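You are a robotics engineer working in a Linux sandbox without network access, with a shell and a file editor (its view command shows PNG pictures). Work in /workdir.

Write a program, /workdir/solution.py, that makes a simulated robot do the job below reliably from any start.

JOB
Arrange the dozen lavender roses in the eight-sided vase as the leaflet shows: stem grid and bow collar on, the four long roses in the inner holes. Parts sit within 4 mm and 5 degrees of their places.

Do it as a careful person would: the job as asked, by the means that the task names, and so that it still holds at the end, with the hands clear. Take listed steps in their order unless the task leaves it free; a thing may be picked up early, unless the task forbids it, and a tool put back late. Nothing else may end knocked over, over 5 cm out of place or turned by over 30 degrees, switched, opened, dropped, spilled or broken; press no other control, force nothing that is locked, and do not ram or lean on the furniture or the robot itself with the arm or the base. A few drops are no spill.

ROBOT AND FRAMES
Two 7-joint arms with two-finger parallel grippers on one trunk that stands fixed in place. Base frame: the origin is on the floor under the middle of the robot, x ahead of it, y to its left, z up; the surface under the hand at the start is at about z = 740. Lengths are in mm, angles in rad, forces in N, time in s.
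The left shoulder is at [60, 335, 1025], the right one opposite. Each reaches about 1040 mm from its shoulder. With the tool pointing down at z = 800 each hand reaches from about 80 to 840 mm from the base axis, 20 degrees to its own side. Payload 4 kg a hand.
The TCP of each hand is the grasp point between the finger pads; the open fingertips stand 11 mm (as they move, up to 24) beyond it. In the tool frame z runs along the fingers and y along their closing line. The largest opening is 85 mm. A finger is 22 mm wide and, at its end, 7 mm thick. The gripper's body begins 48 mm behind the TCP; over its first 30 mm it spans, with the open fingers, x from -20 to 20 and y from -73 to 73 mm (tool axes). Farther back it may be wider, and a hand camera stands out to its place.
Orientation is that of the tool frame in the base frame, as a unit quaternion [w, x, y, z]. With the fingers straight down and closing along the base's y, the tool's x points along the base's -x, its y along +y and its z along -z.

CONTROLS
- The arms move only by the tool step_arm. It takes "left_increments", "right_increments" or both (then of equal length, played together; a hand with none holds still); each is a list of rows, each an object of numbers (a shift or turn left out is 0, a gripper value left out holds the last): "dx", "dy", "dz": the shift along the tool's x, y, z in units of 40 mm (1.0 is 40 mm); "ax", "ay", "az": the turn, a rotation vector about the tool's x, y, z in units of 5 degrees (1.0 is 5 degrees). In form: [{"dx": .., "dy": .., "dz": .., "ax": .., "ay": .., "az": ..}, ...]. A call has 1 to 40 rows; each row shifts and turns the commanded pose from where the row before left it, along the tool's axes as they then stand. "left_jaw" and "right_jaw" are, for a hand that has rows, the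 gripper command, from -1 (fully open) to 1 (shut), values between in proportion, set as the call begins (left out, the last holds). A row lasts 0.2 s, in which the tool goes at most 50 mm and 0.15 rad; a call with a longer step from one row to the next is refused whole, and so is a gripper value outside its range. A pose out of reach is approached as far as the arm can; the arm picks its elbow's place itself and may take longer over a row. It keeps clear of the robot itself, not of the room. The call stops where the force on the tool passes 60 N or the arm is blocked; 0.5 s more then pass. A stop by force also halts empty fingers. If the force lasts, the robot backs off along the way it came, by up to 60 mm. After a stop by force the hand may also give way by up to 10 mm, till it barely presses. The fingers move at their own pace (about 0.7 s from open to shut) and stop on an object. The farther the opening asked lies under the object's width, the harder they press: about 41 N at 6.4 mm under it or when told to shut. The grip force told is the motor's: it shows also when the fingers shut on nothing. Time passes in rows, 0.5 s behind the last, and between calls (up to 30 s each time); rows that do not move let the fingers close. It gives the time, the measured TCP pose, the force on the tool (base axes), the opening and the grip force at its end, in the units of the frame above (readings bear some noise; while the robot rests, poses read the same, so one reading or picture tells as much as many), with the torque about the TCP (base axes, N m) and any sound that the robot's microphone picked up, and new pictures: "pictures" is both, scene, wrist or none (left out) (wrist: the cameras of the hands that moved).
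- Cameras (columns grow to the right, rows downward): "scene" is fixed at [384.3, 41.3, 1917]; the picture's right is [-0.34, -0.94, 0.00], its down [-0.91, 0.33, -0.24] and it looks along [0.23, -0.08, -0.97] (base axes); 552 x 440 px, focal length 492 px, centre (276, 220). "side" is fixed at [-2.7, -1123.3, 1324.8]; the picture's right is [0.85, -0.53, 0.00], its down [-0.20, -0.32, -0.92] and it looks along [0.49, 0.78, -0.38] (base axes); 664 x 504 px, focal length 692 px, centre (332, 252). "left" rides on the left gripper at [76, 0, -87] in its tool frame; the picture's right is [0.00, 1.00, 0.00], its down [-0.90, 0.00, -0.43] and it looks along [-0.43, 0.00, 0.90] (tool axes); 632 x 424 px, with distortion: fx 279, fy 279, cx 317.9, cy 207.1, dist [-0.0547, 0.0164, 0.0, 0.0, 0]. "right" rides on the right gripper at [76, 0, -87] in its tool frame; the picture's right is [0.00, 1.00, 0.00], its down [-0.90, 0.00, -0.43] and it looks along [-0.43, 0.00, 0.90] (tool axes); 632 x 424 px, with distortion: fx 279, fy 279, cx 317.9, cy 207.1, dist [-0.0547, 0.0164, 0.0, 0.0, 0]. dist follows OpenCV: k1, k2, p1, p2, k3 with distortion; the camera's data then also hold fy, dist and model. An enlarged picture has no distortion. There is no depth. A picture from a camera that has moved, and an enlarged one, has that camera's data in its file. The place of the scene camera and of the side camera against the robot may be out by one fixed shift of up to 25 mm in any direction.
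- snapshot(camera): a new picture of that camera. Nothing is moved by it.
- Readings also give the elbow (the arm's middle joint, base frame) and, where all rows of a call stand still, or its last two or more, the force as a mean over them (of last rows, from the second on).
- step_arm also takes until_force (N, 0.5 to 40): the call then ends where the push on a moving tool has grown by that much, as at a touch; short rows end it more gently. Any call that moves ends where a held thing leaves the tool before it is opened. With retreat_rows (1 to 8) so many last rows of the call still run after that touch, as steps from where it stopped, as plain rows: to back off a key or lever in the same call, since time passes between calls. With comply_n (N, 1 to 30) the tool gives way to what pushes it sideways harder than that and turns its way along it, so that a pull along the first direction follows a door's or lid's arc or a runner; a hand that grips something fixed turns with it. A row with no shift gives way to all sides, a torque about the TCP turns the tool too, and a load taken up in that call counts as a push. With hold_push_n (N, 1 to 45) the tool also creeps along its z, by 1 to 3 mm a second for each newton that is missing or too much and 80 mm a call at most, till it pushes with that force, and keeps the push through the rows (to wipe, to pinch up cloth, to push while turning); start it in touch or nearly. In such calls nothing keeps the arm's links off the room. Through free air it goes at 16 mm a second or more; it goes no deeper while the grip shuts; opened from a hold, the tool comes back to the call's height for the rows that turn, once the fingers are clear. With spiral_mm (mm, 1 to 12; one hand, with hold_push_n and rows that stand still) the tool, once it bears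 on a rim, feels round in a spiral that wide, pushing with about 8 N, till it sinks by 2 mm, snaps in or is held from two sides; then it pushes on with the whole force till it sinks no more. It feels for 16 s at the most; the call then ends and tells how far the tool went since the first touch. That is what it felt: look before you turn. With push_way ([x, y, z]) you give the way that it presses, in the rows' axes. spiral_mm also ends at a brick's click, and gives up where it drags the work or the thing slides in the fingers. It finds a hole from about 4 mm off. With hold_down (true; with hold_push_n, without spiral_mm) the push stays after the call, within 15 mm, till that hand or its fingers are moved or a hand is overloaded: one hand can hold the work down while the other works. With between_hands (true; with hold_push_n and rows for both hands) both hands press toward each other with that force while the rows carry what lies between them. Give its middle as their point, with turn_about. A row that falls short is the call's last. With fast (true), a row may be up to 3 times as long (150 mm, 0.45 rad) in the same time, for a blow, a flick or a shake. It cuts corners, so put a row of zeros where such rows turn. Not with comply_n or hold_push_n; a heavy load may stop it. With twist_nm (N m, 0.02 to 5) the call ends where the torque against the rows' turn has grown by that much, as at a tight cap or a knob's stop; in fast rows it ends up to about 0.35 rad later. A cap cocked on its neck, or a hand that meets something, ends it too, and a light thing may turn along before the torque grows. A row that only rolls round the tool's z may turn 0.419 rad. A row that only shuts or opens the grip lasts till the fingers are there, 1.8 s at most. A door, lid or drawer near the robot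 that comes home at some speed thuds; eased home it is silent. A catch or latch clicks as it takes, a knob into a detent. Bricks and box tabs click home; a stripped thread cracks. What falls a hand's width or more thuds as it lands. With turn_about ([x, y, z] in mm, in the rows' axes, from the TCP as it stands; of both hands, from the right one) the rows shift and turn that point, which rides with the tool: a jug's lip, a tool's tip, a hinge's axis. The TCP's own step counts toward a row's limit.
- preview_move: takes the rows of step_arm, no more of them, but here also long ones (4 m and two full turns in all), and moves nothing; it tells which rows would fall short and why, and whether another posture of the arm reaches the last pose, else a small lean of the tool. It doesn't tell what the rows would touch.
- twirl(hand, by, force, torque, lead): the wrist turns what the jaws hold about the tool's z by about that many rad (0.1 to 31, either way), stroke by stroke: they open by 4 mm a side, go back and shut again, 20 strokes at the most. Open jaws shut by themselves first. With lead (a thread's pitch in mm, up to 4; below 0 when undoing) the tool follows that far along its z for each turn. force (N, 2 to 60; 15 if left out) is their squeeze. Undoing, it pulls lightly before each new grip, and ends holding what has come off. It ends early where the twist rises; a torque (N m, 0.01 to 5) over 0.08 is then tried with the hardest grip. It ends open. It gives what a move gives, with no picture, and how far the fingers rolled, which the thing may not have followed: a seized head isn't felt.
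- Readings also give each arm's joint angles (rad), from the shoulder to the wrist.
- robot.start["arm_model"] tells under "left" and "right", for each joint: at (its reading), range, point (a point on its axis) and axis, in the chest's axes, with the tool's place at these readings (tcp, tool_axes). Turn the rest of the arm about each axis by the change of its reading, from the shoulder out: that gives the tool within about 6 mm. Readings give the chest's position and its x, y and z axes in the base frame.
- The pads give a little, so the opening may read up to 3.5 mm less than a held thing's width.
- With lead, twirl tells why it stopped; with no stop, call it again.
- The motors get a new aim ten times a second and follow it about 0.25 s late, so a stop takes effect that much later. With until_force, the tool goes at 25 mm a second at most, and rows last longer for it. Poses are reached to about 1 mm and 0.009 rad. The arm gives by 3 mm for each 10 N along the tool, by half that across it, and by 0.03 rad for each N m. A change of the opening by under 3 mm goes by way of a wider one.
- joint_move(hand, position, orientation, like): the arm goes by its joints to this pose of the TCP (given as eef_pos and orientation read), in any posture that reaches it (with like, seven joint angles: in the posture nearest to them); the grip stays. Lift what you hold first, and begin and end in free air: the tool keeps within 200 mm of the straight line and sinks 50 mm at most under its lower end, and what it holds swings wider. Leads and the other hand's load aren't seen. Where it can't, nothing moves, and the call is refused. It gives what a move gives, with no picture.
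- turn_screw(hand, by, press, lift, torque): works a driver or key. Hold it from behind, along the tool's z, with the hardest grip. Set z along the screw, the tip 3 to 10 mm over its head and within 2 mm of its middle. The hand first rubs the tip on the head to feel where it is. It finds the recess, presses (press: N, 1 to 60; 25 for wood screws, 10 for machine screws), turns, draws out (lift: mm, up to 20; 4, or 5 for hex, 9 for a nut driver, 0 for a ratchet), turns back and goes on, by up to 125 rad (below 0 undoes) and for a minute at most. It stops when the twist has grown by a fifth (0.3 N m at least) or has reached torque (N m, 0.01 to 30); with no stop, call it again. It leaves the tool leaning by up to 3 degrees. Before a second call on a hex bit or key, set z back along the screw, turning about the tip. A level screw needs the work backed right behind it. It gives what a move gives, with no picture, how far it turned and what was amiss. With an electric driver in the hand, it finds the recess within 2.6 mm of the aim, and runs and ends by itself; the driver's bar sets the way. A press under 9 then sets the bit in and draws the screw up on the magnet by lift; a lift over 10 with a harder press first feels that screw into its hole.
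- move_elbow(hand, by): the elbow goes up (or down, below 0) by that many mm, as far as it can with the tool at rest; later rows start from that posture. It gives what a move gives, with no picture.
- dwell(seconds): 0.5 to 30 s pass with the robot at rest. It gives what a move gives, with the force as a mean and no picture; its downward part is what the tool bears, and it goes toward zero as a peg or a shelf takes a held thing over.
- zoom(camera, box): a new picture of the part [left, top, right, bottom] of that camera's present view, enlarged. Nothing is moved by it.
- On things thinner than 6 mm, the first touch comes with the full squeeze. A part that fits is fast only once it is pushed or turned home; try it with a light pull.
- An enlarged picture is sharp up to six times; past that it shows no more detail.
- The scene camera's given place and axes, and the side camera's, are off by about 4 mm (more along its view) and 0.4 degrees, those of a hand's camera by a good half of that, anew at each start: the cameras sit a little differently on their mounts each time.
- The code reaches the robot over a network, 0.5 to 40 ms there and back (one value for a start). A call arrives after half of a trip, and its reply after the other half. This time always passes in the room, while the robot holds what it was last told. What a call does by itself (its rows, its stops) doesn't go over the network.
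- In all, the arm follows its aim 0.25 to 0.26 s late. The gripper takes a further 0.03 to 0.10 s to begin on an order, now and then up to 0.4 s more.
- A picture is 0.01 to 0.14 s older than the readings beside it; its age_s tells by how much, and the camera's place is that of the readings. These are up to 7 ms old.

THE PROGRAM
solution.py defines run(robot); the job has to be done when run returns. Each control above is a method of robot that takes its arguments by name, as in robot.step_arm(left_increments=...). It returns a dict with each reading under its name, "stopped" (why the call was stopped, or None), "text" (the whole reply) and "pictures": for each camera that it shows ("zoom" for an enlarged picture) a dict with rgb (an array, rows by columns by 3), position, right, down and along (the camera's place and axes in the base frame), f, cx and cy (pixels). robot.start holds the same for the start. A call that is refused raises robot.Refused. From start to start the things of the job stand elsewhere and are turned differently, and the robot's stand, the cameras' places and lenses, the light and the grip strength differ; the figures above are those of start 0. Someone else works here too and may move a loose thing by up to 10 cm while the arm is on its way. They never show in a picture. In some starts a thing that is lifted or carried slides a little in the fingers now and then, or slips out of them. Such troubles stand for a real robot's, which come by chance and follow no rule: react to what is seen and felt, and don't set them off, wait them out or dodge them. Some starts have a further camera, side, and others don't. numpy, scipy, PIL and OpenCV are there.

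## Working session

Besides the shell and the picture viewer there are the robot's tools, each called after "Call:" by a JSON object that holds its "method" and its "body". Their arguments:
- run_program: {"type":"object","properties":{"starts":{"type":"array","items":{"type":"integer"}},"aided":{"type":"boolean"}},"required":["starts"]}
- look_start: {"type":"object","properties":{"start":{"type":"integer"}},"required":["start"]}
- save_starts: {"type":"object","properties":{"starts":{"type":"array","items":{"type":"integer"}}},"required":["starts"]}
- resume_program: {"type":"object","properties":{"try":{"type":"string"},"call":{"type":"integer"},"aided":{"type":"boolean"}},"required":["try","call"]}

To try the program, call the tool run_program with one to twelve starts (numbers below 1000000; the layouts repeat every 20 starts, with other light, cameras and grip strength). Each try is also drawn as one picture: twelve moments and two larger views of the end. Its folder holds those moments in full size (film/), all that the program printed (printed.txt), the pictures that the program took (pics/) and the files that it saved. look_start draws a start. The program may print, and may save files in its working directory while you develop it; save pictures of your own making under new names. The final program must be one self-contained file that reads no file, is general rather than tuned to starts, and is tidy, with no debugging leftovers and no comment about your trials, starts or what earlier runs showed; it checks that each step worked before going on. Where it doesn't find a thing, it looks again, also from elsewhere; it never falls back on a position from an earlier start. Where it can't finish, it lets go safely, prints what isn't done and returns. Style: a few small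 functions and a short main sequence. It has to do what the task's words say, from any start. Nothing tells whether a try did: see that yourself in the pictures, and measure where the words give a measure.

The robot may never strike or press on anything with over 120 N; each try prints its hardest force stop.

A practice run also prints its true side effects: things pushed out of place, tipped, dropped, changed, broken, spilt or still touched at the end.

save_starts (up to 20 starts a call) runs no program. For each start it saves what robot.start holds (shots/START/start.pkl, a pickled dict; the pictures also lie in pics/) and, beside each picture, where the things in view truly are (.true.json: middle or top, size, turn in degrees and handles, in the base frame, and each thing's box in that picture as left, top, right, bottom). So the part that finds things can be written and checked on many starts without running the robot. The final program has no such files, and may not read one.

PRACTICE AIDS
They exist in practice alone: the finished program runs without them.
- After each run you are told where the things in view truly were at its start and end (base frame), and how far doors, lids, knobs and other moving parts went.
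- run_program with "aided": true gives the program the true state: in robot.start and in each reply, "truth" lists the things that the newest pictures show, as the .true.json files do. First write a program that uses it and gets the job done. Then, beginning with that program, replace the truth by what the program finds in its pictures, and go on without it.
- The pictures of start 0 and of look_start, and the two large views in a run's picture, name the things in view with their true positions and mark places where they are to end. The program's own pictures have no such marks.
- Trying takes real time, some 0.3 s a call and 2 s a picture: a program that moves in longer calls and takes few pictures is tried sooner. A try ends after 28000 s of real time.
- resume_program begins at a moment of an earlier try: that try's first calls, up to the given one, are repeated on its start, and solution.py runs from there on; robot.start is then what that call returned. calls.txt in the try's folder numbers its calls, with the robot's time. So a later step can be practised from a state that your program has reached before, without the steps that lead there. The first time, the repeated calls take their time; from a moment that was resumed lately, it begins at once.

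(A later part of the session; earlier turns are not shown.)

```bash
cd /workdir && ls && cat build.sh && wc -l src/* && cat src/a_head.py src/b_arm.py
```

```text
bak022
bak028
bak031
bak032
bak035
bak036
brief.sh
build.sh
dbg.py
dev_end.py
dress_exp.txt
drop_hook.txt
dv.py
e1.py
ed.py
ends.py
exp1.py
exp2.py
exp3.py
exp4.py
kin.py
lib.py
lib0.py
lib_old.py
log.sh
mock.py
mont.py
picof.py
pics
runs
shots
show_truth.py
sim.py
solution.py
src
start0
t1.py
t10.py
t11.py
t12.py
t13.py
t14.py
t15.py
t16.py
t17.py
t18.py
t19.py
t2.py
t20.py
t21.py
t22.py
t23.py
t24.py
t25.py
t26.py
t27.py
t28.py
t29.py
t3.py
t30.py
t31.py
t32.py
t33.py
t34.py
t35.py
t36.py
t37.py
t38.py
t39.py
t4.py
t40.py
t41.py
t42.py
t5.py
t6.py
t7.py
t8.py
t9.py
track_hook.txt
vis.py
why.py
#!/bin/bash
# ./build.sh [dev [stop_step [state.pkl]]]
cd /workdir; cat src/[a-y]_*.py > solution.py; cp solution.py lib.py
if [ "$1" = dev ]; then
  echo "_STOP = ${2:-99}; _RESUME = '$([ -n "$3" ] && base64 -w0 $3)'" >> solution.py
  cat src/z_dev.py >> solution.py
fi
python3 -c "import solution"
   99 src/a_head.py
  278 src/b_arm.py
  167 src/c_vision.py
  141 src/d_roses.py
  533 src/e_job.py
  119 src/z_dev.py
 1337 total
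"""Arrange a dozen roses in the eight-sided vase: stem grid, bow collar, long roses, short roses.

Lengths are in mm. Angles are in degrees, joint angles and rotation vectors in rad.
A pose is a 4 x 4 matrix in the base frame.
"""
from contextlib import suppress
from dataclasses import dataclass, replace
from itertools import chain, product

import cv2
import numpy as np
from scipy.optimize import least_squares
from scipy.spatial.transform import Rotation

inverse = np.linalg.inv
X, Y, Z = np.eye(3)
TABLE = 740.0
FINGERTIP = 24.0                # beyond the TCP, with the jaws nearly shut
STEM_RADIUS = 3.4
LONG, SHORT = 699.0, 499.0


class Setback(Exception):
    """A step did not work out."""


# ---------------------------------------------------------------- geometry

def shift(offset):
    pose = np.eye(4)
    pose[:3, 3] = offset
    return pose


def turn(axis, degrees=np.degrees(1)):
    pose = np.eye(4)
    pose[:3, :3] = Rotation.from_rotvec(np.multiply(axis, np.radians(degrees))).as_matrix()
    return pose


def nudge(six):
    """The pose given by a shift and a rotation vector."""
    return shift(six[:3]) @ turn(six[3:])


def frame(origin, x, z):
    """The pose at origin with this x axis, and its z axis as near to z as can be."""
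    pose = shift(origin)
    y = unit(np.cross(z, x))
    pose[:3, :3] = np.c_[unit(x), y, np.cross(unit(x), y)]
    return pose


def place(pose):
    return pose[..., :3, 3]


def carry(pose, points):
    return np.asarray(points) @ pose[:3, :3].T + place(pose)


def unit(vectors):
    return vectors / np.maximum(norm(vectors)[..., None], 1e-9)


def norm(vectors):
    return np.linalg.norm(vectors, axis=-1)


def bearing(vector):
    return np.degrees(np.arctan2(vector[1], vector[0]))


def lean(pose):
    return np.degrees(np.arccos(np.clip(pose[2, 2], -1, 1)))


def wrap(angle, period=360):
    return (angle + period / 2) % period - period / 2


def above(pose, height):
    return shift(height * Z) @ pose


def behind(pose, distance):
    return pose @ shift(-distance * Z)


def nearest_turn(pose, period, axis, heading):
    """The pose turned by whole periods so that one of its axes comes nearest to a heading."""
    return pose @ turn(Z, period * round(wrap(heading - bearing(pose[:3, :3] @ axis)) / period))


def close_to(pose, other, distance, degrees):
    angle = np.degrees(Rotation.from_matrix((inverse(pose) @ other)[:3, :3]).magnitude())
    return norm(place(pose) - place(other)) < distance and angle < degrees


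# ---------------------------------------------------------------- arms

DOWN = turn(Y, 180)
CAMERA = shift([76, 0, -87]) @ turn(Y, -25.5) @ turn(Z, 90)
# Balls (x, y, z, radius) in the tool frame that cover wrist, cameras and the shut gripper, fingers last.
HAND = np.array([[0, 0, -250, 50], [0, 0, -195, 48], [0, 0, -145, 48], [55, 25, -160, 30], [55, -25, -160, 30],
                 [0, 0, -100, 44], [80, 0, -95, 32], [0, 48, -66, 20], [0, -48, -66, 20], [0, 32, -46, 18],
                 [0, -32, -46, 18], [0, 18, -24, 18], [0, -18, -24, 18], [0, 0, 5, 15]], float)
OPEN_FINGERS = np.array([[0, y, z, 18] for y in (58, -58) for z in (-5, -45, -85)], float)
LINKS = 12                      # so many balls cover upper arm and forearm
LOW_ELBOW = 55                  # from this swivel on
SHORT_HOP = 0.25                # while no joint turns by more, the tool goes nearly straight
EASY = np.array([-0.6, 0.8, -1.0, 1.5, 0, 1.2, 1.4])     # elbow up and out, wrist mid-range


def gaps_to_posts(balls, posts):
    """The least distance from balls (..., n, 4) to each upright cylinder (x, y, radius, bottom, top)."""
    x, y, z, radius = np.moveaxis(balls.astype(np.float32), -1, 0)[..., None]
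    px, py, girth, bottom, top = posts.astype(np.float32).T
    out, over = np.hypot(x - px, y - py) - girth, np.maximum(bottom - z, z - top)
    gap = np.hypot(np.maximum(out, 0), np.maximum(over, 0)) + np.minimum(np.maximum(out, over), 0)
    return (gap - radius).min(-2)


def posts_around(balls):
    x, y, z, radius = balls.T
    return np.c_[x, y, radius, z - radius, z + radius]


def carry_balls(pose, balls):
    return np.c_[carry(pose, balls[:, :3]), balls[:, 3]]


class Arm:
    """One arm: its readings, its kinematics and moves that keep clear of the room."""

    def __init__(self, cell, name):
        self.cell, self.name, self.side = cell, name, 1 if name == "left" else -1
        model, axes = cell.state["arm_model"][name], np.array(cell.state["chest axes"])
        chest = np.array(cell.state["chest position"])
        self.zero = np.array(model["at"])
        self.low, self.high = np.array(model["range"]).T + [[0.1], [-0.1]]
        self.points, self.axes = model["point"] @ axes + chest, unit(model["axis"] @ axes)
        tool = model["tool_axes"] @ axes
        self.tool = frame(model["tcp"] @ axes + chest, tool[0], tool[2])
        self.lens = View(cell.state["pictures"][name])
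        self.bias, self.mount = np.zeros(3), np.eye(4)      # corrections to its readings and its camera
        self.aim = self.pose                                # as last commanded
        self.source = []                                    # the poses over and at the last grasp
        self.held, self.load = None, OPEN_FINGERS           # the held thing's pose and balls in the tool frame
        self.random = np.random.default_rng(0)

    def reading(self, what):
        return np.array(self.cell.state[f"{self.name}_{what}"], float)

    @property
    def pose(self):
        spin = Rotation.from_quat(np.roll(self.reading("orientation"), -1))
        return shift(self.reading("eef_pos") + self.bias) @ turn(spin.as_rotvec())

    @property
    def other(self):
        return self.cell.arms[-self.side]

    def hold(self, pose, balls):
        """Note how a thing, covered by these balls, sits in the hand."""
        self.held, self.load = pose, carry_balls(pose, balls)

    def holding(self):
        if self.reading("gripper_width") < 1.5:
            self.held, self.load = None, OPEN_FINGERS
        return self.held is not None

    def look(self, point=None, radius=120):
        """A new picture from this hand's camera; with a point, enlarged to that radius around it."""
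        if point is None:
            picture = self.cell.robot.snapshot(camera=self.name)["pictures"][self.name]
        else:
            self.lens.pose = self.pose @ CAMERA
            corner = self.lens.pose[:3, :3] @ [1.5 * radius, radius, 0]
            box = np.clip(self.lens.pixels([point - corner, point + corner]), 0, self.lens.logs.shape[1::-1])
            picture = self.cell.robot.zoom(camera=self.name, box=box.astype(int).ravel().tolist())["pictures"]["zoom"]
        return View(picture, self.bias, self.mount, self.lens.tint)

    def chain(self, postures):
        """Tool poses, joint places and joint axes for rows of joint angles."""
        moved = np.tile(np.eye(4), (len(postures), 1, 1))
        points, axes = [], []
        for point, axis, angle in zip(self.points, self.axes, (postures - self.zero).T):
            points.append(moved[:, :3, :3] @ point + place(moved))
            axes.append(moved[:, :3, :3] @ axis)
            moved[:, :3, :3] = moved[:, :3, :3] @ Rotation.from_rotvec(np.outer(angle, axis)).as_matrix()
            moved[:, :3, 3] = points[-1] - moved[:, :3, :3] @ point
        return moved @ self.tool, np.stack(points, 1), np.stack(axes, 1)

    def solve(self, pose, postures):
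        """Draw each posture to the pose; also tell which ones got there."""
        for _ in range(25):
            tool, points, axes = self.chain(postures)
            twist = Rotation.from_matrix(pose[..., :3, :3] @ tool[:, :3, :3].transpose(0, 2, 1))
            miss = np.c_[(place(pose) - place(tool)) / 300, twist.as_rotvec()]
            slope = np.concatenate([np.cross(axes, place(tool)[:, None] - points) / 300, axes], 2)
            damped = slope.transpose(0, 2, 1) @ slope + 0.003 * np.eye(6)
            step = (slope @ np.linalg.solve(damped, miss[..., None]))[..., 0]
            step /= np.maximum(1, 2 * np.abs(step).max(1))[:, None]
            postures = np.clip(postures + step, self.low, self.high)
        return postures, np.abs(miss).max(1) < 0.005

    def swivel(self, postures):
        """How far the elbow is swung from straight up, about the line from shoulder to wrist."""
        shoulder, elbow, wrist = np.moveaxis(self.chain(postures)[1][:, 1::2], 1, 0)
        level, swung = (unit(np.cross(wrist - shoulder, way)) for way in (Z, elbow - shoulder))
        return np.degrees(np.arccos(np.clip((level * swung).sum(1), -1, 1)))

    def balls(self, postures):
        """Balls that cover upper arm, forearm, hand and load."""
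        tool, points, _ = self.chain(postures)
        upper = np.linspace(points[:, 1], points[:, 3], 7, axis=1)
        fore = np.linspace(points[:, 3], points[:, 5], 6, axis=1)[:, 1:]
        held = np.r_[HAND, self.load]
        hand = held[:, :3] @ tool[:, :3, :3].transpose(0, 2, 1) + place(tool)[:, None]
        radii = np.tile(np.r_[[58] * 7, [52] * 5, held[:, 3]], (len(postures), 1))
        return np.dstack([np.concatenate([upper, fore, hand], 1), radii])

    def posts(self):
        return posts_around(self.balls(self.reading("joint angles")[None])[0])

    def gaps(self, postures, posts):
        """How far each posture keeps from each post and, lastly, the load from the arm's own links."""
        balls = self.balls(postures)
        links, load = balls[:, :LINKS, None], balls[:, None, LINKS + len(HAND):]
        own = norm(links[..., :3] - load[..., :3]) - links[..., 3] - load[..., 3]
        return np.c_[gaps_to_posts(balls[:, 2:], posts), own.min((1, 2), initial=999)]

    def postures_for(self, poses, posts):
        """Postures at the first pose that lead on through the others, with their costs."""
        now = self.reading("joint angles")
        seeds = np.r_[[now], np.clip(self.random.normal(EASY, 1, (100, 7)), self.low, self.high)]
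        first, good = self.solve(poses[0], seeds)
        first = last = first[good & (first[:, 1] > 0) & (first[:, 5] > 0) & (self.swivel(first) < 90)]
        if not len(first):
            return []
        cost = 0.3 * norm(first - now) + 0.4 * norm(first - EASY)
        cost += np.maximum(0, self.swivel(first) - LOW_ELBOW) / 30
        least_room = 8 if self.cell.setbacks < 4 else -8        # balls and posts are generous
        for pose in poses:
            postures, good = self.solve(pose, last)
            if pose is poses[0]:
                room = self.gaps(postures, posts).min(1)
            else:       # from here on, fingers and load are meant to meet the work
                room = gaps_to_posts(self.balls(postures)[:, 2:LINKS + len(HAND) - 3], posts).min(1)
            slack = np.minimum(postures - self.low, self.high - postures).min(1)
            slack = np.minimum(slack, postures[:, 5])
            cost += np.maximum(0, 50 - room) / 25 + 6 * np.maximum(0, 0.25 - slack)
            cost[~good | (room < least_room) | (np.abs(postures - last).max(1) > 1.0)] = np.inf
            last = postures
        return [(cost[i], first[i]) for i in np.argsort(cost)[:3] if np.isfinite(cost[i])]

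    def detours(self, ends, stops):
        """Ways between two postures over some stops near the straight line of the tool, shortest first."""
        start, goal = self.chain(ends)[0]
        twist = Rotation.from_matrix((inverse(start) @ goal)[:3, :3]).as_rotvec()
        shares = np.sort(np.c_[np.tile([0, 1], (300, 1)), self.random.random((300, stops))])
        ways = ends[0] + shares[..., None] * (ends[1] - ends[0])
        spread = self.random.uniform(0.1, 1, (len(ways), 1))
        for stop in range(1, stops + 1):
            offsets = spread * self.random.normal([0, 0, 150, 0, 0, 0], [130] * 3 + [0.5] * 3, (len(ways), 6))
            poses = [shift(share * (place(goal) - place(start)) + offset[:3]) @ start @ turn(share * twist + offset[3:])
                     for share, offset in zip(shares[:200, stop], offsets)]
            ways[:, stop] += spread * self.random.normal(0, 0.5, (len(ways), 7))
            ways[:200, stop] = self.solve(np.array(poses), ways[:200, stop])[0]
        ways = np.clip(ways, self.low, self.high)
        fine = np.concatenate([np.linspace(ways[:, i], ways[:, i + 1], 5) for i in range(stops + 1)])
        balls = self.balls(fine.reshape(-1, 7)).reshape(*fine.shape[:2], -1, 4)
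        swivels = self.swivel(fine.reshape(-1, 7)).reshape(fine.shape[:2]).max(0)
        return ways[np.argsort(norm(np.diff(balls, axis=0)).max(2).sum(0) + 15 * np.maximum(swivels, LOW_ELBOW))]

    def route(self, goal, posts):
        """A short clear way through joint space to the goal, or None."""
        ends = np.array([self.reading("joint angles"), goal])
        gaps_at_ends, margin = self.gaps(ends, posts), 35 - 2 * self.cell.setbacks

        def clear(a, b, step):
            postures = np.linspace(a, b, 2 + int(np.abs(a - b).max() / step))
            allowed = gaps_at_ends - 4 + margin * np.abs(postures[:, None] - ends).max(2)[..., None]
            return (self.gaps(postures, posts) > np.minimum(allowed.min(1), margin)).all()

        for stops in (0, *(1, 2, 3) * min(1 + self.cell.setbacks, 3)):
            for way in self.detours(ends, stops) if stops else [ends]:
                if all(clear(a, b, step) for step in (0.3, 0.03) for a, b in zip(way, way[1:])):
                    return way
        return None

    def swing(self, posture, pose):
        """Go by the joints; tells whether that could be done. Asked for a low elbow, they may turn the arm over."""
        if self.swivel(posture[None])[0] > LOW_ELBOW + 5:
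            return False
        orientation = np.roll(Rotation.from_matrix(pose[:3, :3]).as_quat(), 1)
        try:
            self.cell.state = self.cell.robot.joint_move(hand=self.name, position=(place(pose) - self.bias).tolist(),
                                                         orientation=orientation.tolist(), like=posture.tolist())
        except self.cell.robot.Refused:
            return False
        self.arrive(pose)
        return True

    def follow(self, way, pose, hop):
        """Go along a way through joint space and end exactly at the pose: in long swings, or else in short glides."""
        stops = np.concatenate([np.linspace(a, b, 2 + int(np.abs(a - b).max() / hop))[1:]
                                for a, b in zip(way, way[1:])])
        for last, posture, aim in zip([way[0], *stops], stops, [*self.chain(stops)[0][:-1], pose]):
            if hop == SHORT_HOP:
                self.glide(aim, 200)
            elif not self.swing(posture, aim):
                self.follow([last, posture], aim, SHORT_HOP)

    def travel(self, choices):
        """Go to the best of the choices, each (cost, poses to pass in turn). Gives the poses chosen."""
        posts = np.r_[self.cell.posts(), self.other.posts()]
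        whims = min(self.cell.setbacks, 3) * self.random.random(len(choices))       # a new attempt goes another way
        choices, ranked = [(price + whim, poses) for (price, poses), whim in zip(choices, whims)], []
        for price, poses in sorted(choices, key=lambda choice: choice[0]):
            if len(ranked) > 5 and price > ranked[0][0]:
                break
            ranked += [(price + cost, posture, poses) for cost, posture in self.postures_for(poses, posts)]
            ranked.sort(key=lambda entry: entry[0])
        for _, posture, poses in ranked[:8]:
            way = self.route(posture, np.r_[posts, [[0, 0, 3000, 0, TABLE + 60]]])
            if way is not None:
                self.follow(way, poses[0], 0.7 if self.holding() else 1.1)
                return poses
        raise Setback(f"the {self.name} arm finds no clear way")

    def step(self, rows, **options):
        self.cell.state = self.cell.robot.step_arm(**{f"{self.name}_increments": rows}, **options)

    def glide(self, pose, speed=100, touch=None):
        """Go straight to the pose. With touch (N), stop at that push and tell whether it came."""
        offset = place(pose) - place(self.aim)
        twist = Rotation.from_matrix((inverse(self.aim) @ pose)[:3, :3]).as_rotvec()
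        count = int(np.clip(np.ceil(max(5 * norm(offset) / speed, norm(twist) / 0.08)), 1, 40))
        rows = []
        for i in range(count):
            axes = (self.aim @ turn(twist * i / count))[:3, :3]
            row = np.r_[offset @ axes / 40, np.degrees(twist) / 5] / count
            rows.append(dict(zip(("dx", "dy", "dz", "ax", "ay", "az"), row.tolist())))
        self.step(rows, **({"until_force": touch} if touch else {}))
        return self.arrive(pose)

    def arrive(self, pose):
        """Check that the last move got to the pose, or else ended at a touch; tells whether it did the latter."""
        stopped, short = self.cell.state["stopped"], not close_to(self.pose, pose, 8, 5)
        self.aim = self.pose if stopped or short else pose
        if stopped and "as was asked" in stopped:
            return True
        if stopped or short:
            raise Setback(stopped or f"the {self.name} arm falls short")
        return False

    def feed(self, poses, touch):
        """Take the held thing through these poses, making up for each miss. Tells whether it touched on the way."""
        mend = np.zeros(3)
        for pose in poses:
            if self.glide(shift(mend) @ pose @ inverse(self.held), 25, touch):
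                return True
            mend += 0.6 * (place(pose) - place(self.pose @ self.held))
        return False

    def jaws(self, width):
        """Set the opening; gives the opening reached."""
        self.step([{}], **{f"{self.name}_jaw": 1 - 2 * width / 85})
        return self.reading("gripper_width")

    def release(self, width):
        self.jaws(width)
        self.held, self.load = None, OPEN_FINGERS
```

```bash
cd /workdir && cat src/c_vision.py
```

```text
# ---------------------------------------------------------------- pictures

def greenness(logs):
    """Above 0 for stems and leaves, below 0 for lavender things; blind to shade."""
    return logs @ np.float32([-0.6, 1, -0.4])


class View:
    """A picture with its camera. bias and mount correct the camera's given pose, tint its colour cast."""

    def __init__(self, picture, bias=np.zeros(3), mount=np.eye(4), tint=None):
        self.logs = np.log(cv2.GaussianBlur(np.float32(picture["rgb"]), (0, 0), 0.8) + 12)
        self.tint = np.median(self.logs, axis=(0, 1)) if tint is None else tint
        self.logs -= self.tint + np.median(self.logs - self.tint)
        self.given = frame(picture["position"], np.array(picture["right"]), picture["along"])
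        self.pose = shift(bias) @ self.given @ mount
        self.focal = np.array([picture["f"], picture.get("fy", picture["f"])])
        self.centre = np.array([picture["cx"], picture["cy"]]) - 0.5
        self.bend = picture.get("dist", (0, 0))

    def pixels(self, points):
        seen = carry(inverse(self.pose), points)
        flat = seen[..., :2] / np.maximum(seen[..., 2:], 1)
        spread = np.minimum((flat ** 2).sum(-1, keepdims=True), 4)
        return flat * (1 + self.bend[0] * spread + self.bend[1] * spread ** 2) * self.focal + self.centre

    def sample(self, pixels):
        """Log colours at rows of pixels; nan outside the picture."""
        return cv2.remap(self.logs, np.float32(np.clip(pixels, -9, 9999)), None, cv2.INTER_LINEAR,
                         borderValue=(np.nan,) * 3)

    def flatten(self, plane, xs, ys):
        """The picture laid onto the xy plane of a pose, indexed by x and y."""
        mesh = np.dstack(np.meshgrid(xs, ys, [0], indexing="ij"))
        return self.sample(self.pixels(carry(plane, mesh)))

    def at_height(self, point, height):
        """Where the line of sight through the point has that height."""
        sight = point - place(self.pose)
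        return point + sight * (height - point[..., 2:]) / sight[..., 2:]

    def edges(self, outline, reach):
        """For each (point, point next along) the nearest strong edge, its normal, and whether there is one."""
        pixels, ahead = np.moveaxis(self.pixels(outline), 1, 0)
        normals = unit((ahead - pixels)[:, ::-1] * [1, -1])[:, None]
        offsets = np.linspace(-reach, reach, 81)
        probes = pixels[:, None] + offsets[:, None] * normals
        contrast = np.nan_to_num(norm(self.sample(probes + normals) - self.sample(probes - normals)))
        best = (contrast * (1 - 0.5 * (offsets / reach) ** 2)).argmax(1)
        each = np.arange(len(best))
        return probes[each, best], normals[:, 0], (contrast[each, best] > 0.08) & (np.abs(offsets[best]) < reach)


# ---------------------------------------------------------------- vase, grid and collar

def circle(radius, count, middle=(0, 0, 0)):
    angles = np.linspace(0, 2 * np.pi, count, endpoint=False)[:, None] + [0, 0.01]
    return radius * np.dstack([np.cos(angles), np.sin(angles), 0 * angles]) + middle


def octagon(radius):
    corners = circle(radius, 8)[:, 0]
    shares = np.linspace(0.06, 0.94, 14)[:, None, None] + [[0], [0.01]]
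    return np.concatenate([a + shares * (b - a) for a, b in zip(corners, np.roll(corners, -1, 0))])


@dataclass
class Part:
    """A part's frame lies in the middle of its top face, with x toward a corner; the bow is at -y."""
    name: str
    outline: np.ndarray
    height: float               # over the table
    period: int                 # the outline repeats after this turn


# Each hole: the length of its rose, and its mouth in the grid's frame with z along the bore.
HOLES = ([(LONG, turn(Z, 45 + 90 * k) @ shift(24.2 * X) @ turn(Y, 3.4)) for k in range(4)]
         + [(SHORT, turn(Z, 22.5 + 45 * k) @ shift(49.6 * X) @ turn(Y, 7.9)) for k in range(8)])
VASE = Part("vase", np.r_[octagon(73.7), octagon(68.7)], 200, 45)
MOUTHS = Part("grid on the vase", np.concatenate([circle(6.7, 14, place(mouth)) for _, mouth in HOLES]), 206, 90)
GRID = Part("stem grid", np.r_[octagon(75), MOUTHS.outline], 42, 90)
KNOT = circle(5.5, 24, (0, -88.1, -13.6))
COLLAR = Part("bow collar", np.r_[circle(65.2, 90), circle(79.5, 90, (0, 0, -1.2)), KNOT], 30.4, 1)
SHIFTED, LEVEL, ANYHOW = (0, 1, 2), (0, 1, 2, 5), (0, 1, 2, 3, 4, 5)


def edge_field(along_x, along_y):
    """Edge directions as doubled angles, so that light-to-dark equals dark-to-light."""
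    return np.stack([along_x ** 2 - along_y ** 2, 2 * along_x * along_y], -1)


def match_part(view, part, near, span):
    """The best match of the part lying level within span of a point, at that point's height: (score, pose)."""
    cell, half = 2.0, 43
    steps = np.arange(-span // cell - half, span // cell + half + 1) * cell
    flat = view.flatten(shift(near), steps, steps)
    field = np.nan_to_num(edge_field(*np.gradient(flat, axis=(0, 1))).sum(2))
    field = cv2.GaussianBlur(field / (norm(field)[..., None] + 0.01), (0, 0), 0.8)
    found = []
    for yaw in range(0, part.period, 3):
        points, ahead = np.moveaxis(carry(turn(Z, yaw), part.outline)[..., :2], 1, 0)
        template = np.zeros((2 * half + 1, 2 * half + 1, 2), np.float32)
        np.add.at(template, tuple(np.rint(points / cell + half).astype(int).T), -edge_field(*unit(ahead - points).T))
        _, score, _, (j, i) = cv2.minMaxLoc(cv2.matchTemplate(field, template, cv2.TM_CCORR))
        found.append((score / len(points), shift(near + [steps[i + half], steps[j + half], 0]) @ turn(Z, yaw)))
    return max(found, key=lambda entry: entry[0])


def fit_part(views, part, pose, free, reaches=(10, 7, 5, 4, 4)):
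    """Draw the part's outline onto the edges seen. Gives its pose and the share that fits in the worst view.

    free tells which of the three shifts and three turns may change.
    """
    def posed(values):
        six = np.zeros(6)
        six[list(free)] = values
        return pose @ nudge(six * np.repeat([1, 0.01], 3))

    def misses(values):
        points = carry(posed(values), part.outline[:, 0])
        return [np.where(seen, ((view.pixels(points) - found) * normals).sum(1), 9)
                for view, (found, normals, seen) in zip(views, edges)]

    values = np.zeros(len(free))
    for reach in reaches:
        edges = [view.edges(carry(posed(values), part.outline), reach) for view in views]
        values = least_squares(lambda v: np.concatenate(misses(v) + [v / 10]), values,
                               loss="cauchy", f_scale=reach / 6).x
    return posed(values), min(np.mean(np.abs(miss) < 1) for miss in misses(values))


def fit_mount(views, grids):
    """How a camera must sit for the grid poses seen in its views to be one: (mount, grid, worst miss in mm)."""
    holes = np.array([place(mouth) for _, mouth in HOLES])
    seen = [carry(inverse(view.pose) @ grid, holes) for view, grid in zip(views, grids)]

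    def posed(values):
        return nudge(values[:6] * [2, 2, 4, 0.004, 0.004, 0.004]), shift(values[6:9]) @ turn(Z, values[9])

    def misses(values):
        mount, grid = posed(values)
        return np.cross([carry(inverse(view.given @ mount) @ grid, holes) for view in views], unit(np.array(seen)))

    start = np.r_[np.zeros(6), place(grids[0]), bearing(grids[0][:3, 0])]
    values = least_squares(lambda v: np.r_[misses(v).ravel(), 0.4 * v[:6]], start).x
    return *posed(values), norm(misses(values)).max()


def turn_to_bow(view, ring):
    """The collar's pose: the ring's, turned so that the bow is at -y."""
    poses = [ring @ turn(Z, yaw) for yaw in np.arange(0, 360, 0.5)]
    along = np.arange(-48, 49)
    colours = np.array([view.flatten(pose @ shift(-11 * Z), along, [-88, -89, -90]).mean(1) for pose in poses])
    lavender, light, out = greenness(colours) < -0.1, np.nan_to_num(colours.mean(2)), np.abs(along)
    loops = lavender[:, out < 35].mean(1) - 0.3 * lavender[:, out > 42].mean(1)
    knot = light[:, out < 4].mean(1) - light[:, (out > 6) & (out < 12)].mean(1)
    return poses[(loops * (1 + np.tanh(knot))).argmax()]


def see_part(view, part, rough, free=LEVEL):
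    """The exact pose of a part that is roughly at this one, and the share of its outline that fits."""
    matches = [match_part(view, part, place(rough) + rise * Z, 60)[1] for rise in (0, -7, 7)]
    poses = [rough] + [nearest_turn(pose, part.period, X, bearing(rough[:, 0])) for pose in matches]
    return max((fit_part([view], part, turn_to_bow(view, pose) if part is COLLAR else pose, free) for pose in poses),
               key=lambda fit: fit[1])
```

```bash
cd /workdir && cat src/d_roses.py
```

```text
# ---------------------------------------------------------------- roses

BLOOM_RADIUS = 25.0
LEAFY = 165.0                   # the length that leaves and bloom take up
BLOOM_INSET = 13.0              # the bloom's widest place lies this far short of the rose's length
MAP_CELL = 2.0
MAP_STEPS = np.arange(-800, 800, MAP_CELL)


@dataclass
class Rose:
    """A rose's frame lies at its cut end, with x toward the bloom."""
    length: float
    pose: np.ndarray

    def gap(self, point):
        """How far a point is from the lying rose, seen from above."""
        along, aside, _ = carry(inverse(self.pose), point)
        return min(np.hypot(along - np.clip(along, start, self.length), aside) - radius
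                   for start, radius in ((0, STEM_RADIUS), (self.length - LEAFY + 20, 20)))


def rose_balls(length, start=0):
    """Balls that cover a rose in its own frame, from x = start on."""
    stem = [[x, 0, 0, 8] for x in np.arange(start, length - 150, 30)]
    leaves_and_bloom = [[length - back, 0, 0, min(26, LEAFY - back)] for back in range(25, 150, 30)]
    return np.array(stem + leaves_and_bloom)


def table_map(view, level):
    """The picture laid flat around that point: how green each place is, and how much it is stem and not bare table."""
    flat = view.flatten(shift(level), MAP_STEPS, MAP_STEPS)
    flat -= np.nanmedian(flat[250:550, 200:600], axis=(0, 1))
    green = np.nan_to_num(greenness(flat))
    ridge = cv2.morphologyEx(green, cv2.MORPH_TOPHAT, cv2.getStructuringElement(cv2.MORPH_ELLIPSE, (9, 9)))
    bare = (np.ptp(flat, axis=2) < 0.2) & (np.abs(green) < 0.06) & (flat.mean(2) > -0.7)
    return green, np.float32(np.clip(np.minimum(ridge, green) / 0.15, 0, 1.3) - bare)


def find_roses(view, middle):
    """The roses that lie on the table: each is a bloom with leaves and a thin green line leading away."""
    level = middle + 13 * Z
    green, evidence = table_map(view, level)
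    inside = cv2.distanceTransform(np.uint8(green < -0.12), cv2.DIST_L2, 5) * MAP_CELL
    inside = cv2.GaussianBlur(inside, (0, 0), 2)
    blooms = np.argwhere((inside > 12) & (inside == cv2.dilate(inside, np.ones((21, 21)))))

    headings = np.repeat(circle(1, 900)[:, 0, :2], 7, 0)
    asides = headings[:, ::-1] * [1, -1] * np.tile(np.arange(-9, 10, 3), 900)[:, None]
    along = np.arange(50, LONG - 25, 4)
    leafy, stem, further = along < 160, (along > 180) & (along < SHORT - 25), along > SHORT + 2
    roses = []
    for bloom in blooms:
        lines = np.float32(bloom + (asides[:, None] + along[:, None] * headings[:, None]) / MAP_CELL)[..., ::-1]
        votes, greens = (cv2.remap(layer, lines, None, cv2.INTER_LINEAR) for layer in (evidence, green))
        scores = votes[:, stem].mean(1) * ((greens[:, leafy] > 0.1).mean(1) > 0.7)
        goes_on = (votes[:, further] > 0.3).mean(1)
        best = (scores * (1 + 0.3 * goes_on)).argmax()
        if scores[best] > 0.45:
            length = LONG if goes_on[best] > 0.5 else SHORT
            top = level + np.r_[MAP_STEPS[bloom] + asides[best], 0]
            end = view.at_height(top + (length - BLOOM_INSET) * np.r_[headings[best], 0], TABLE + STEM_RADIUS)
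            top = view.at_height(top, TABLE + BLOOM_RADIUS)
            roses.append(Rose(length, frame(top, top - end, Z) @ shift((BLOOM_INSET - length) * X)))
    return roses


def find_leaning_stem(views, middle):
    """A dropped rose may lean on something: the pose of a line up from the table that the views agree on, or None."""
    def votes(points):
        spots = [(view.at_height(points, TABLE) - middle - MAP_STEPS[0])[..., 1::-1] / MAP_CELL for view in views]
        return sum(cv2.remap(layer, np.float32(spot), None, cv2.INTER_LINEAR) for layer, spot in zip(layers, spots))

    layers = [table_map(view, middle)[1] for view in views]
    table = middle + np.dstack(np.meshgrid(MAP_STEPS[::2], MAP_STEPS[::2], [0]))
    cloud = np.vstack([points[votes(points) > 2] for points in (table + height * Z for height in range(35, 200, 4))])
    low, high = np.random.default_rng(0).choice(np.r_[cloud, [middle]], (2, 30000))
    ways = unit(high - low)
    slanting = (ways[:, 2] > 0.25) & (ways[:, 2] < 0.95)
    if not slanting.any():
        return None
    low, ways = low[slanting], ways[slanting]
    ends = low - ways * (low[:, 2:] - TABLE - STEM_RADIUS) / ways[:, 2:]
    scores = votes(ends[:, None] + np.arange(10, 320, 10)[:, None] * ways[:, None]).mean(1)
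    best = scores.argmax()
    return frame(ends[best], ways[best], Z) if scores[best] > 2.3 else None


def trace_stem(view, plane, grip, swing):
    """Find a stem that lies about the x axis of a plane, with its cut end near the origin.

    It passes within 15 mm of the axis at x = grip and may be turned by swing degrees.
    Gives the plane moved onto the stem, or None.
    """
    xs, ys = np.arange(-120.0, grip - 10, 2), np.arange(-240, 240.1, 0.5)
    strip = cv2.GaussianBlur(view.flatten(plane, xs, ys), (1, 3), 0)
    green = greenness(strip)
    looks = np.dstack([strip.mean(2), 3 * green])
    facing = abs(unit(carry(inverse(plane), place(view.pose))[1:])[1])
    beside = int(round((STEM_RADIUS + 2.5) / facing / 0.5))
    contrast = np.minimum(*[norm(looks - np.roll(looks, way * beside, 1)) for way in (1, -1)])
    evidence = np.tanh(contrast / 0.4) * np.clip(green / 0.12, 0, 1)

    offsets, angles = np.array(list(product(np.arange(-15, 15.1), np.radians(np.arange(-swing, swing, 0.2))))).T
    lines = offsets[:, None] + np.tan(angles)[:, None] * (xs - grip)
    votes = evidence[np.arange(len(xs)), np.clip(np.rint((lines - ys[0]) / 0.5).astype(int), 0, len(ys) - 1)]
    best = np.nansum(votes[:, xs > 0], 1).argmax()
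    typical = np.nanpercentile(np.r_[votes[best, xs > 30], 0], 60)
    if typical < 0.4:
        return None
    end = xs[np.nancumsum(votes[best] - 0.4 * typical).argmin()]
    line = lines[best]
    for _ in range(3):
        rows, columns = np.nonzero((np.abs(ys - line[:, None]) < 4) & (xs[:, None] > end) & (evidence > 0.1))
        slope, offset = np.polyfit(xs[rows], ys[columns], 1, w=evidence[rows, columns])
        line = offset + slope * xs
    return plane @ shift([end, offset + slope * end, 0]) @ turn(np.arctan(slope) * Z)


def stem_shows(view, pose, start):
    """Whether a stem runs along the x axis of the pose, from x = start on."""
    facing = frame(place(pose), pose[:3, 0], place(view.pose) - place(pose))
    colours = view.flatten(facing, start + np.arange(45), [-1.5, 0, 1.5])
    return ((greenness(colours) > 0.1) & (colours.mean(2) < -0.1)).mean(0).max() > 0.7


def bloom_offset(views, middle):
    """How far a standing bloom is from that middle, as a level vector; it takes views from two sides."""
    steps = np.arange(-60, 60.1, 0.5)
    radii = np.hypot(*np.meshgrid(steps, steps))
    disc = np.float32(np.clip(BLOOM_RADIUS - radii, -3, 3) * (radii < BLOOM_RADIUS + 7))
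    ways, asides = [], []
    for view in views:
        sight = middle - place(view.pose)
        facing = frame(middle, np.cross(sight, Z), sight)
        lavender = np.float32(greenness(view.flatten(facing, steps, steps)) < -0.12)
        ways.append(facing[:3, 0])
        asides.append(steps[(cv2.filter2D(lavender, -1, disc) * (radii < 25)).max(1).argmax()])
    return np.linalg.pinv(ways) @ asides
```

```bash
cd /workdir && sed -n 1,270p src/e_job.py
```

```text
# ---------------------------------------------------------------- the work cell

# Upright cylinders (x, y, radius, bottom, top) to keep out of. The room's are given from the vase.
TRUNK = [[60, 330, 55, 0, 980], [60, -330, 55, 0, 980], [-20, 0, 45, 0, 2500]]
ROOM = np.array([[9520, 0, 9000, 0, 2500]]                                            # wall and sill
                + [[470, y, 110, 0, 1030] for y in range(-140, 200, 80)]              # leaflet
                + [[x, 660, 110, 0, 1030] for x in range(-230, 130, 80)], float)      # neighbouring leaflet
VASE_BODY = np.array([[0, 0, 62, 0, 120], [0, 0, 72, 120, 180], [0, 0, 84, 180, 235]])
DEPTH = 187.0                   # from a hole's mouth to the floor of the vase


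class Cell:
    """The robot, and what is known of the arrangement so far."""

    def __init__(self, robot):
        self.robot, self.state = robot, robot.start
        self.arms = {1: Arm(self, "left"), -1: Arm(self, "right")}
        between_hands = np.mean([place(arm.pose) for arm in self.arms.values()], 0)
        between_hands[2] = TABLE + VASE.height
        self.crown = VASE       # what shows at the top of the vase; top is its pose if it had no play
        self.top = max((match_part(arm.lens, VASE, between_hands, 350) for arm in self.arms.values()),
                       key=lambda entry: entry[0])[1]
        self.middle = np.r_[place(self.top)[:2], TABLE]
        self.planted = set()
        self.setbacks = 0       # in the present step

    def lead_arm(self, side=None):
        """The arm that holds something, else that of the side; with no side, they take turns as setbacks mount."""
        arm = self.arms[side or (1 if self.setbacks % 4 < 2 else -1)]
        return arm.other if arm.other.holding() else arm

    def stem_in(self, hole):
        """The pose of a rose that stands in this hole."""
        return self.top @ HOLES[hole][1] @ frame(-DEPTH * Z, Z, X)

    def posts(self):
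        vase = VASE_BODY + np.r_[place(self.top)[:2], 0, TABLE, TABLE]
        roses = [carry_balls(self.stem_in(hole), rose_balls(HOLES[hole][0], DEPTH + 20)) for hole in self.planted]
        return np.vstack([vase, TRUNK, ROOM + np.r_[self.middle[:2], 0, 0, 0], *map(posts_around, roses)])


def aim_camera(arm, target, heading, tilt, distance, roll=90):
    """Point the hand's camera at the target, about along that heading and that far tilted from straight down."""
    swings = [swing for swing in range(-180, 180, 20) if abs(swing) * tilt <= 1500]
    arm.travel([(abs(swing) * tilt / 1000 + abs(tip) / 8 + abs(back) / 40,
                 [shift(target) @ turn(Z, heading + swing) @ turn(Y, -tilt - tip) @ DOWN @ turn(Z, roll)
                  @ shift(-(distance + back) * Z) @ inverse(CAMERA)])
                for swing, tip, back in product(swings, (0, 8, -8), (0, 40, -40))])
    if arm.reading("gripper_width") < 80 and not arm.holding():
        arm.jaws(85)


def park(arm):
    """Take the hand out of the other one's way."""
    spot = arm.cell.middle + [-60, arm.side * 440, 370]
    if norm(place(arm.pose) - spot) > 100:
        arm.travel([(abs(yaw) / 90 + ahead / 80, [shift(spot + ahead * X) @ turn(Z, arm.side * (yaw - 90)) @ DOWN])
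                    for yaw, ahead in product((0, 45, -45, 90, -90), (0, 80))])


def overviews(arm, spots):
    """Pictures from above these spots of the table, given from its middle."""
    for x, y in spots:
        try:
            aim_camera(arm, arm.cell.middle + [x, y * arm.side, 0], 0, 0, 480)
        except Setback:
            continue
        yield arm.look()


def measure_part(arm, part, rough):
    """Look closely at a part that is about at this pose, and give its exact pose."""
    aim_camera(arm, place(rough), -50 * arm.side, 50 if arm.cell.planted else 0, 280)
    pose, share = see_part(arm.look(place(rough)), part, rough)
    if share < 0.45:
        raise Setback(f"the {part.name} is not where it should be")
    return pose


def sightings(arm, part):
    """Matches of the part in ever more pictures of the table."""
    def match(view):
        return match_part(view, part, arm.cell.middle + part.height * Z, 450)

    at_once = [match(arm.look()), match(View(arm.cell.robot.snapshot(camera="scene")["pictures"]["scene"]))]
    yield from sorted(at_once, key=lambda entry: -entry[0])
    yield from map(match, overviews(arm, [(0, -50), (250, 0), (50, 250), (50, -300)]))


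def seek_part(arm, part, last_seen=()):
    """Search for a part, first where it was last seen, and measure it."""
    park(arm.other)
    for rough in chain(last_seen, (pose for score, pose in sightings(arm, part) if score > 0.25)):
        with suppress(Setback):
            return measure_part(arm, part, rough)
    raise Setback(f"the {part.name} is not to be found")


def calibrate(cell):
    """From views of the grid, find how the hands' cameras sit and make the arms' readings agree."""
    found = []
    for arm in (cell.arms[-1], cell.arms[1]):
        grid, views = seek_part(arm, GRID), []
        for heading, tilt, distance in ((-20, 35, 190), (20, 20, 180), (85, 15, 380), (135, 25, 230), (85, 60, 260)):
            aim_camera(arm, place(grid), -heading * arm.side, tilt, distance)
            views.append(arm.look(place(grid), 95))
        mount, grid, miss = fit_mount(views, [see_part(view, GRID, grid, ANYHOW)[0] for view in views])
        found.append(place(grid))
        if miss > 2 or norm(found[-1] - found[0]) > 6:
            raise Setback("the views of the grid disagree")
        arm.mount = mount
        arm.bias = np.r_[found[0][:2], TABLE + GRID.height] - found[-1]


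def locate_vase(arm, play=0):
    """Find where the vase stands. A change within the play, in mm and degrees, does not count."""
    cell = arm.cell
    seen = nearest_turn(seek_part(arm, cell.crown, [cell.top]), cell.crown.period, X, bearing(cell.top[:, 0]))
    if not close_to(seen, cell.top, play, play):
        cell.top = seen


def stand_watch(arm):
    """Put the hand's camera where it sees the top of the vase and what the other hand brings there."""
    aim_camera(arm, place(arm.cell.top) + [-42, -156 * arm.side, 106], -38 * arm.side, 66, 330)


def check_vase(arm):
    """From its watch, the hand makes sure of the vase's place. Gives the pose that it sees the top in."""
    cell = arm.cell
    seen, share = see_part(arm.look(place(cell.top), 70), cell.crown, cell.top)
    if share < 0.3 or not close_to(seen, cell.top, 5.5, 4):
        locate_vase(arm)
        raise Setback("the vase has been moved")
    return seen


def take(arm, grasp, over, opening, width):
    """Come down on a grasp, shut the jaws on something about that wide and lift it. Gives the pose it gripped in."""
    blocked = arm.glide(grasp, 25, touch=5) and place(arm.pose)[2] > place(grasp)[2] + 4
    if blocked or abs(arm.jaws(0) - width) > 3:
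        arm.jaws(opening)
        arm.glide(over)
        raise Setback("the grasp missed")
    arm.source = [over, arm.pose]
    arm.glide(above(grasp, 30), 40)
    arm.glide(over)
    return arm.source[1]


def put_back(arm, offset=0 * Y):
    """Lay the held thing down where it came from, or that far from there."""
    width = arm.reading("gripper_width")
    over, grasp = (shift(offset) @ pose for pose in arm.source)
    if not close_to(arm.aim, arm.source[0], 10, 5):
        arm.travel([(0, [over, grasp])])
    arm.glide(over)
    arm.glide(grasp, 25, touch=5)
    arm.release(width + 12)
    arm.glide(over)


def check_hold(arm, name):
    if not arm.holding():
        raise Setback(f"the {name} slipped out")


# ---------------------------------------------------------------- grid and collar

# Each grasp: its cost and its pose in the part's frame. On the rim, the camera had best be over the bow.
KNOB_GRASPS = [(0, shift((FINGERTIP + 3) * Z) @ turn(Z, yaw) @ DOWN) for yaw in range(0, 360, 15)]
RIM_GRASPS = [(abs(abs(angle) - 60) / 30 + ((angle > 0) == flip) + abs(tilt) / 8,
               turn(Z, angle) @ shift([0, 73, -12]) @ turn(Y, tilt) @ shift(FINGERTIP * Z) @ turn(Z, 180 * flip) @ DOWN)
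              for angle, flip, tilt in product(np.arange(-127.5, 130, 15), (False, True), (0, 20, -20))]
RING = np.c_[circle(60, 12, (0, 0, -18))[:, 0], [32] * 12]      # balls that cover either part


def pick_part(arm, part, pose, seat, grasps, width):
    """Lift the part by a grasp that also serves at its seat."""
    choices = [(cost + later, [above(pose @ grasp, 120), pose @ grasp]) for cost, grasp in grasps
               for later, _ in arm.postures_for([above(seat @ grasp, 110)], arm.cell.posts())[:1]]
    over, grasp = arm.travel(choices)
    arm.jaws(width + 12)
    arm.glide(above(grasp, 45))
    seen, share = fit_part([arm.look()], part, pose, SHIFTED, (6, 4, 3))
    if share < 0.25 or not close_to(seen, pose, 4, 1):
        arm.glide(over)
        raise Setback(f"the {part.name} has been moved")
    arm.hold(inverse(take(arm, grasp, over, width + 12, width)) @ pose, RING)


def measure_held_part(arm, part):
    """Let both hands' cameras tell how the part sits in the fingers."""
    check_hold(arm, part.name)
    expected, views = arm.held, [arm.look(), arm.other.look(place(arm.pose @ arm.held))]
    slides = [shift(arm.random.normal([0, 0, 12], [3, 0, 3])) @ turn(Y, pivot) @ shift(-12 * Z)
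              for pivot in range(-42, 43)]
    pose, share = max((fit_part(views[:1], part, arm.pose @ slide @ expected, ANYHOW, (20, 12, 7, 5, 4))
                       for slide in slides), key=lambda fit: fit[1])
    if share < 0.35:
        put_back(arm)
        raise Setback(f"the {part.name} sat badly in the fingers")
    pose = nearest_turn(pose, part.period, X, bearing((arm.pose @ expected)[:, 0]))
    arm.hold(inverse(arm.pose) @ fit_part(views, part, pose, ANYHOW)[0], RING)
    if not close_to(arm.held, expected, 30, 7):
        raise Setback(f"the {part.name} has turned in the fingers")


def set_down(arm, part, seat, stop, opening):
    """Lower the held part onto its seat and let go, at a touch or that high over it."""
    aim_camera(arm.other, place(seat), 80 * arm.side, 58, 390)
    check_hold(arm, part.name)
    arm.travel([(0, [above(seat, height) @ inverse(arm.held) for height in (100, 50)])])
    check_vase(arm.other)
    measure_held_part(arm, part)
    with suppress(Setback):         # what slips out here drops onto the seat
        arm.glide(above(seat, 60) @ inverse(arm.held))
        arm.feed([above(seat, height) for height in (45, 30, 18, stop)], 6)
    arm.release(opening)
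    arm.glide(above(arm.aim, 80))


def fit_grid(cell):
    def seat_for(grid):
        return nearest_turn(above(cell.top, MOUTHS.height - VASE.height), 45, X, bearing(grid[:, 0]))

    arm = cell.lead_arm()
    if not arm.holding():
        locate_vase(arm)
        grid = seek_part(arm, GRID)
        pick_part(arm, GRID, grid, seat_for(grid), KNOB_GRASPS, 17)
    seat = seat_for(arm.source[1] @ arm.held)
    set_down(arm, GRID, seat, -4, 45)
    grid = seek_part(arm, replace(GRID, height=MOUTHS.height), [seat])
    if abs(place(grid)[2] - TABLE - MOUTHS.height) > 3:
        pick_part(arm, GRID, grid, seat, KNOB_GRASPS, 17)
        raise Setback("the stem grid sat askew")
    cell.top, cell.crown = seat, MOUTHS


def adjust_collar(arm, collar, seat):
    """Turn the seated collar with the fingertips against an end of the bow, or else centre it by its wall."""
    angle = np.clip(bearing((inverse(collar) @ seat)[:, 0]), -20, 20)
    if abs(angle) > 2.5:
        way = np.sign(angle)
        stroke = [collar @ turn(Z, by) @ shift([-47 * way, -88, 0]) for by in (-8 * way, angle)]
    else:
        off = 90 + np.clip(wrap(bearing(place(inverse(seat) @ collar)) - 90), -130, 130)      # clear of the bow
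        way, stroke = -1, [seat @ turn(Z, off) @ shift(out * X) for out in (101, 91)]
    hands = [(tilt / 10, turn(Y, way * tilt) @ shift((FINGERTIP - 14) * Z) @ turn(Z, yaw) @ DOWN)
             for tilt, yaw in product((0, 20), (0, 180))]
    over, start, end = arm.travel([(cost, [pose @ hand for pose in (above(stroke[0], 80), *stroke)])
                                   for cost, hand in hands])
    arm.jaws(0)
    if not arm.glide(start, 25, touch=5):
        arm.glide(end, 10, touch=5)
        arm.glide(start)
    arm.glide(over)


def fit_collar(cell):
    def landing(collar):
        """Where no hand can turn it all the way, the collar goes on a quarter turn short and is pushed round."""
        short = cell.setbacks > 3 and cell.setbacks % 2 == 0
        return seat @ turn(Z, 90 * short * np.sign(bearing((inverse(seat) @ collar)[:, 0])))

    arm = cell.lead_arm()
    for slack in np.linspace(2.3, 3.5, 12) + cell.setbacks / 10:
        seat = nearest_turn(above(cell.top, 2.5), 90, -Y, 180)
        if arm.holding():
```

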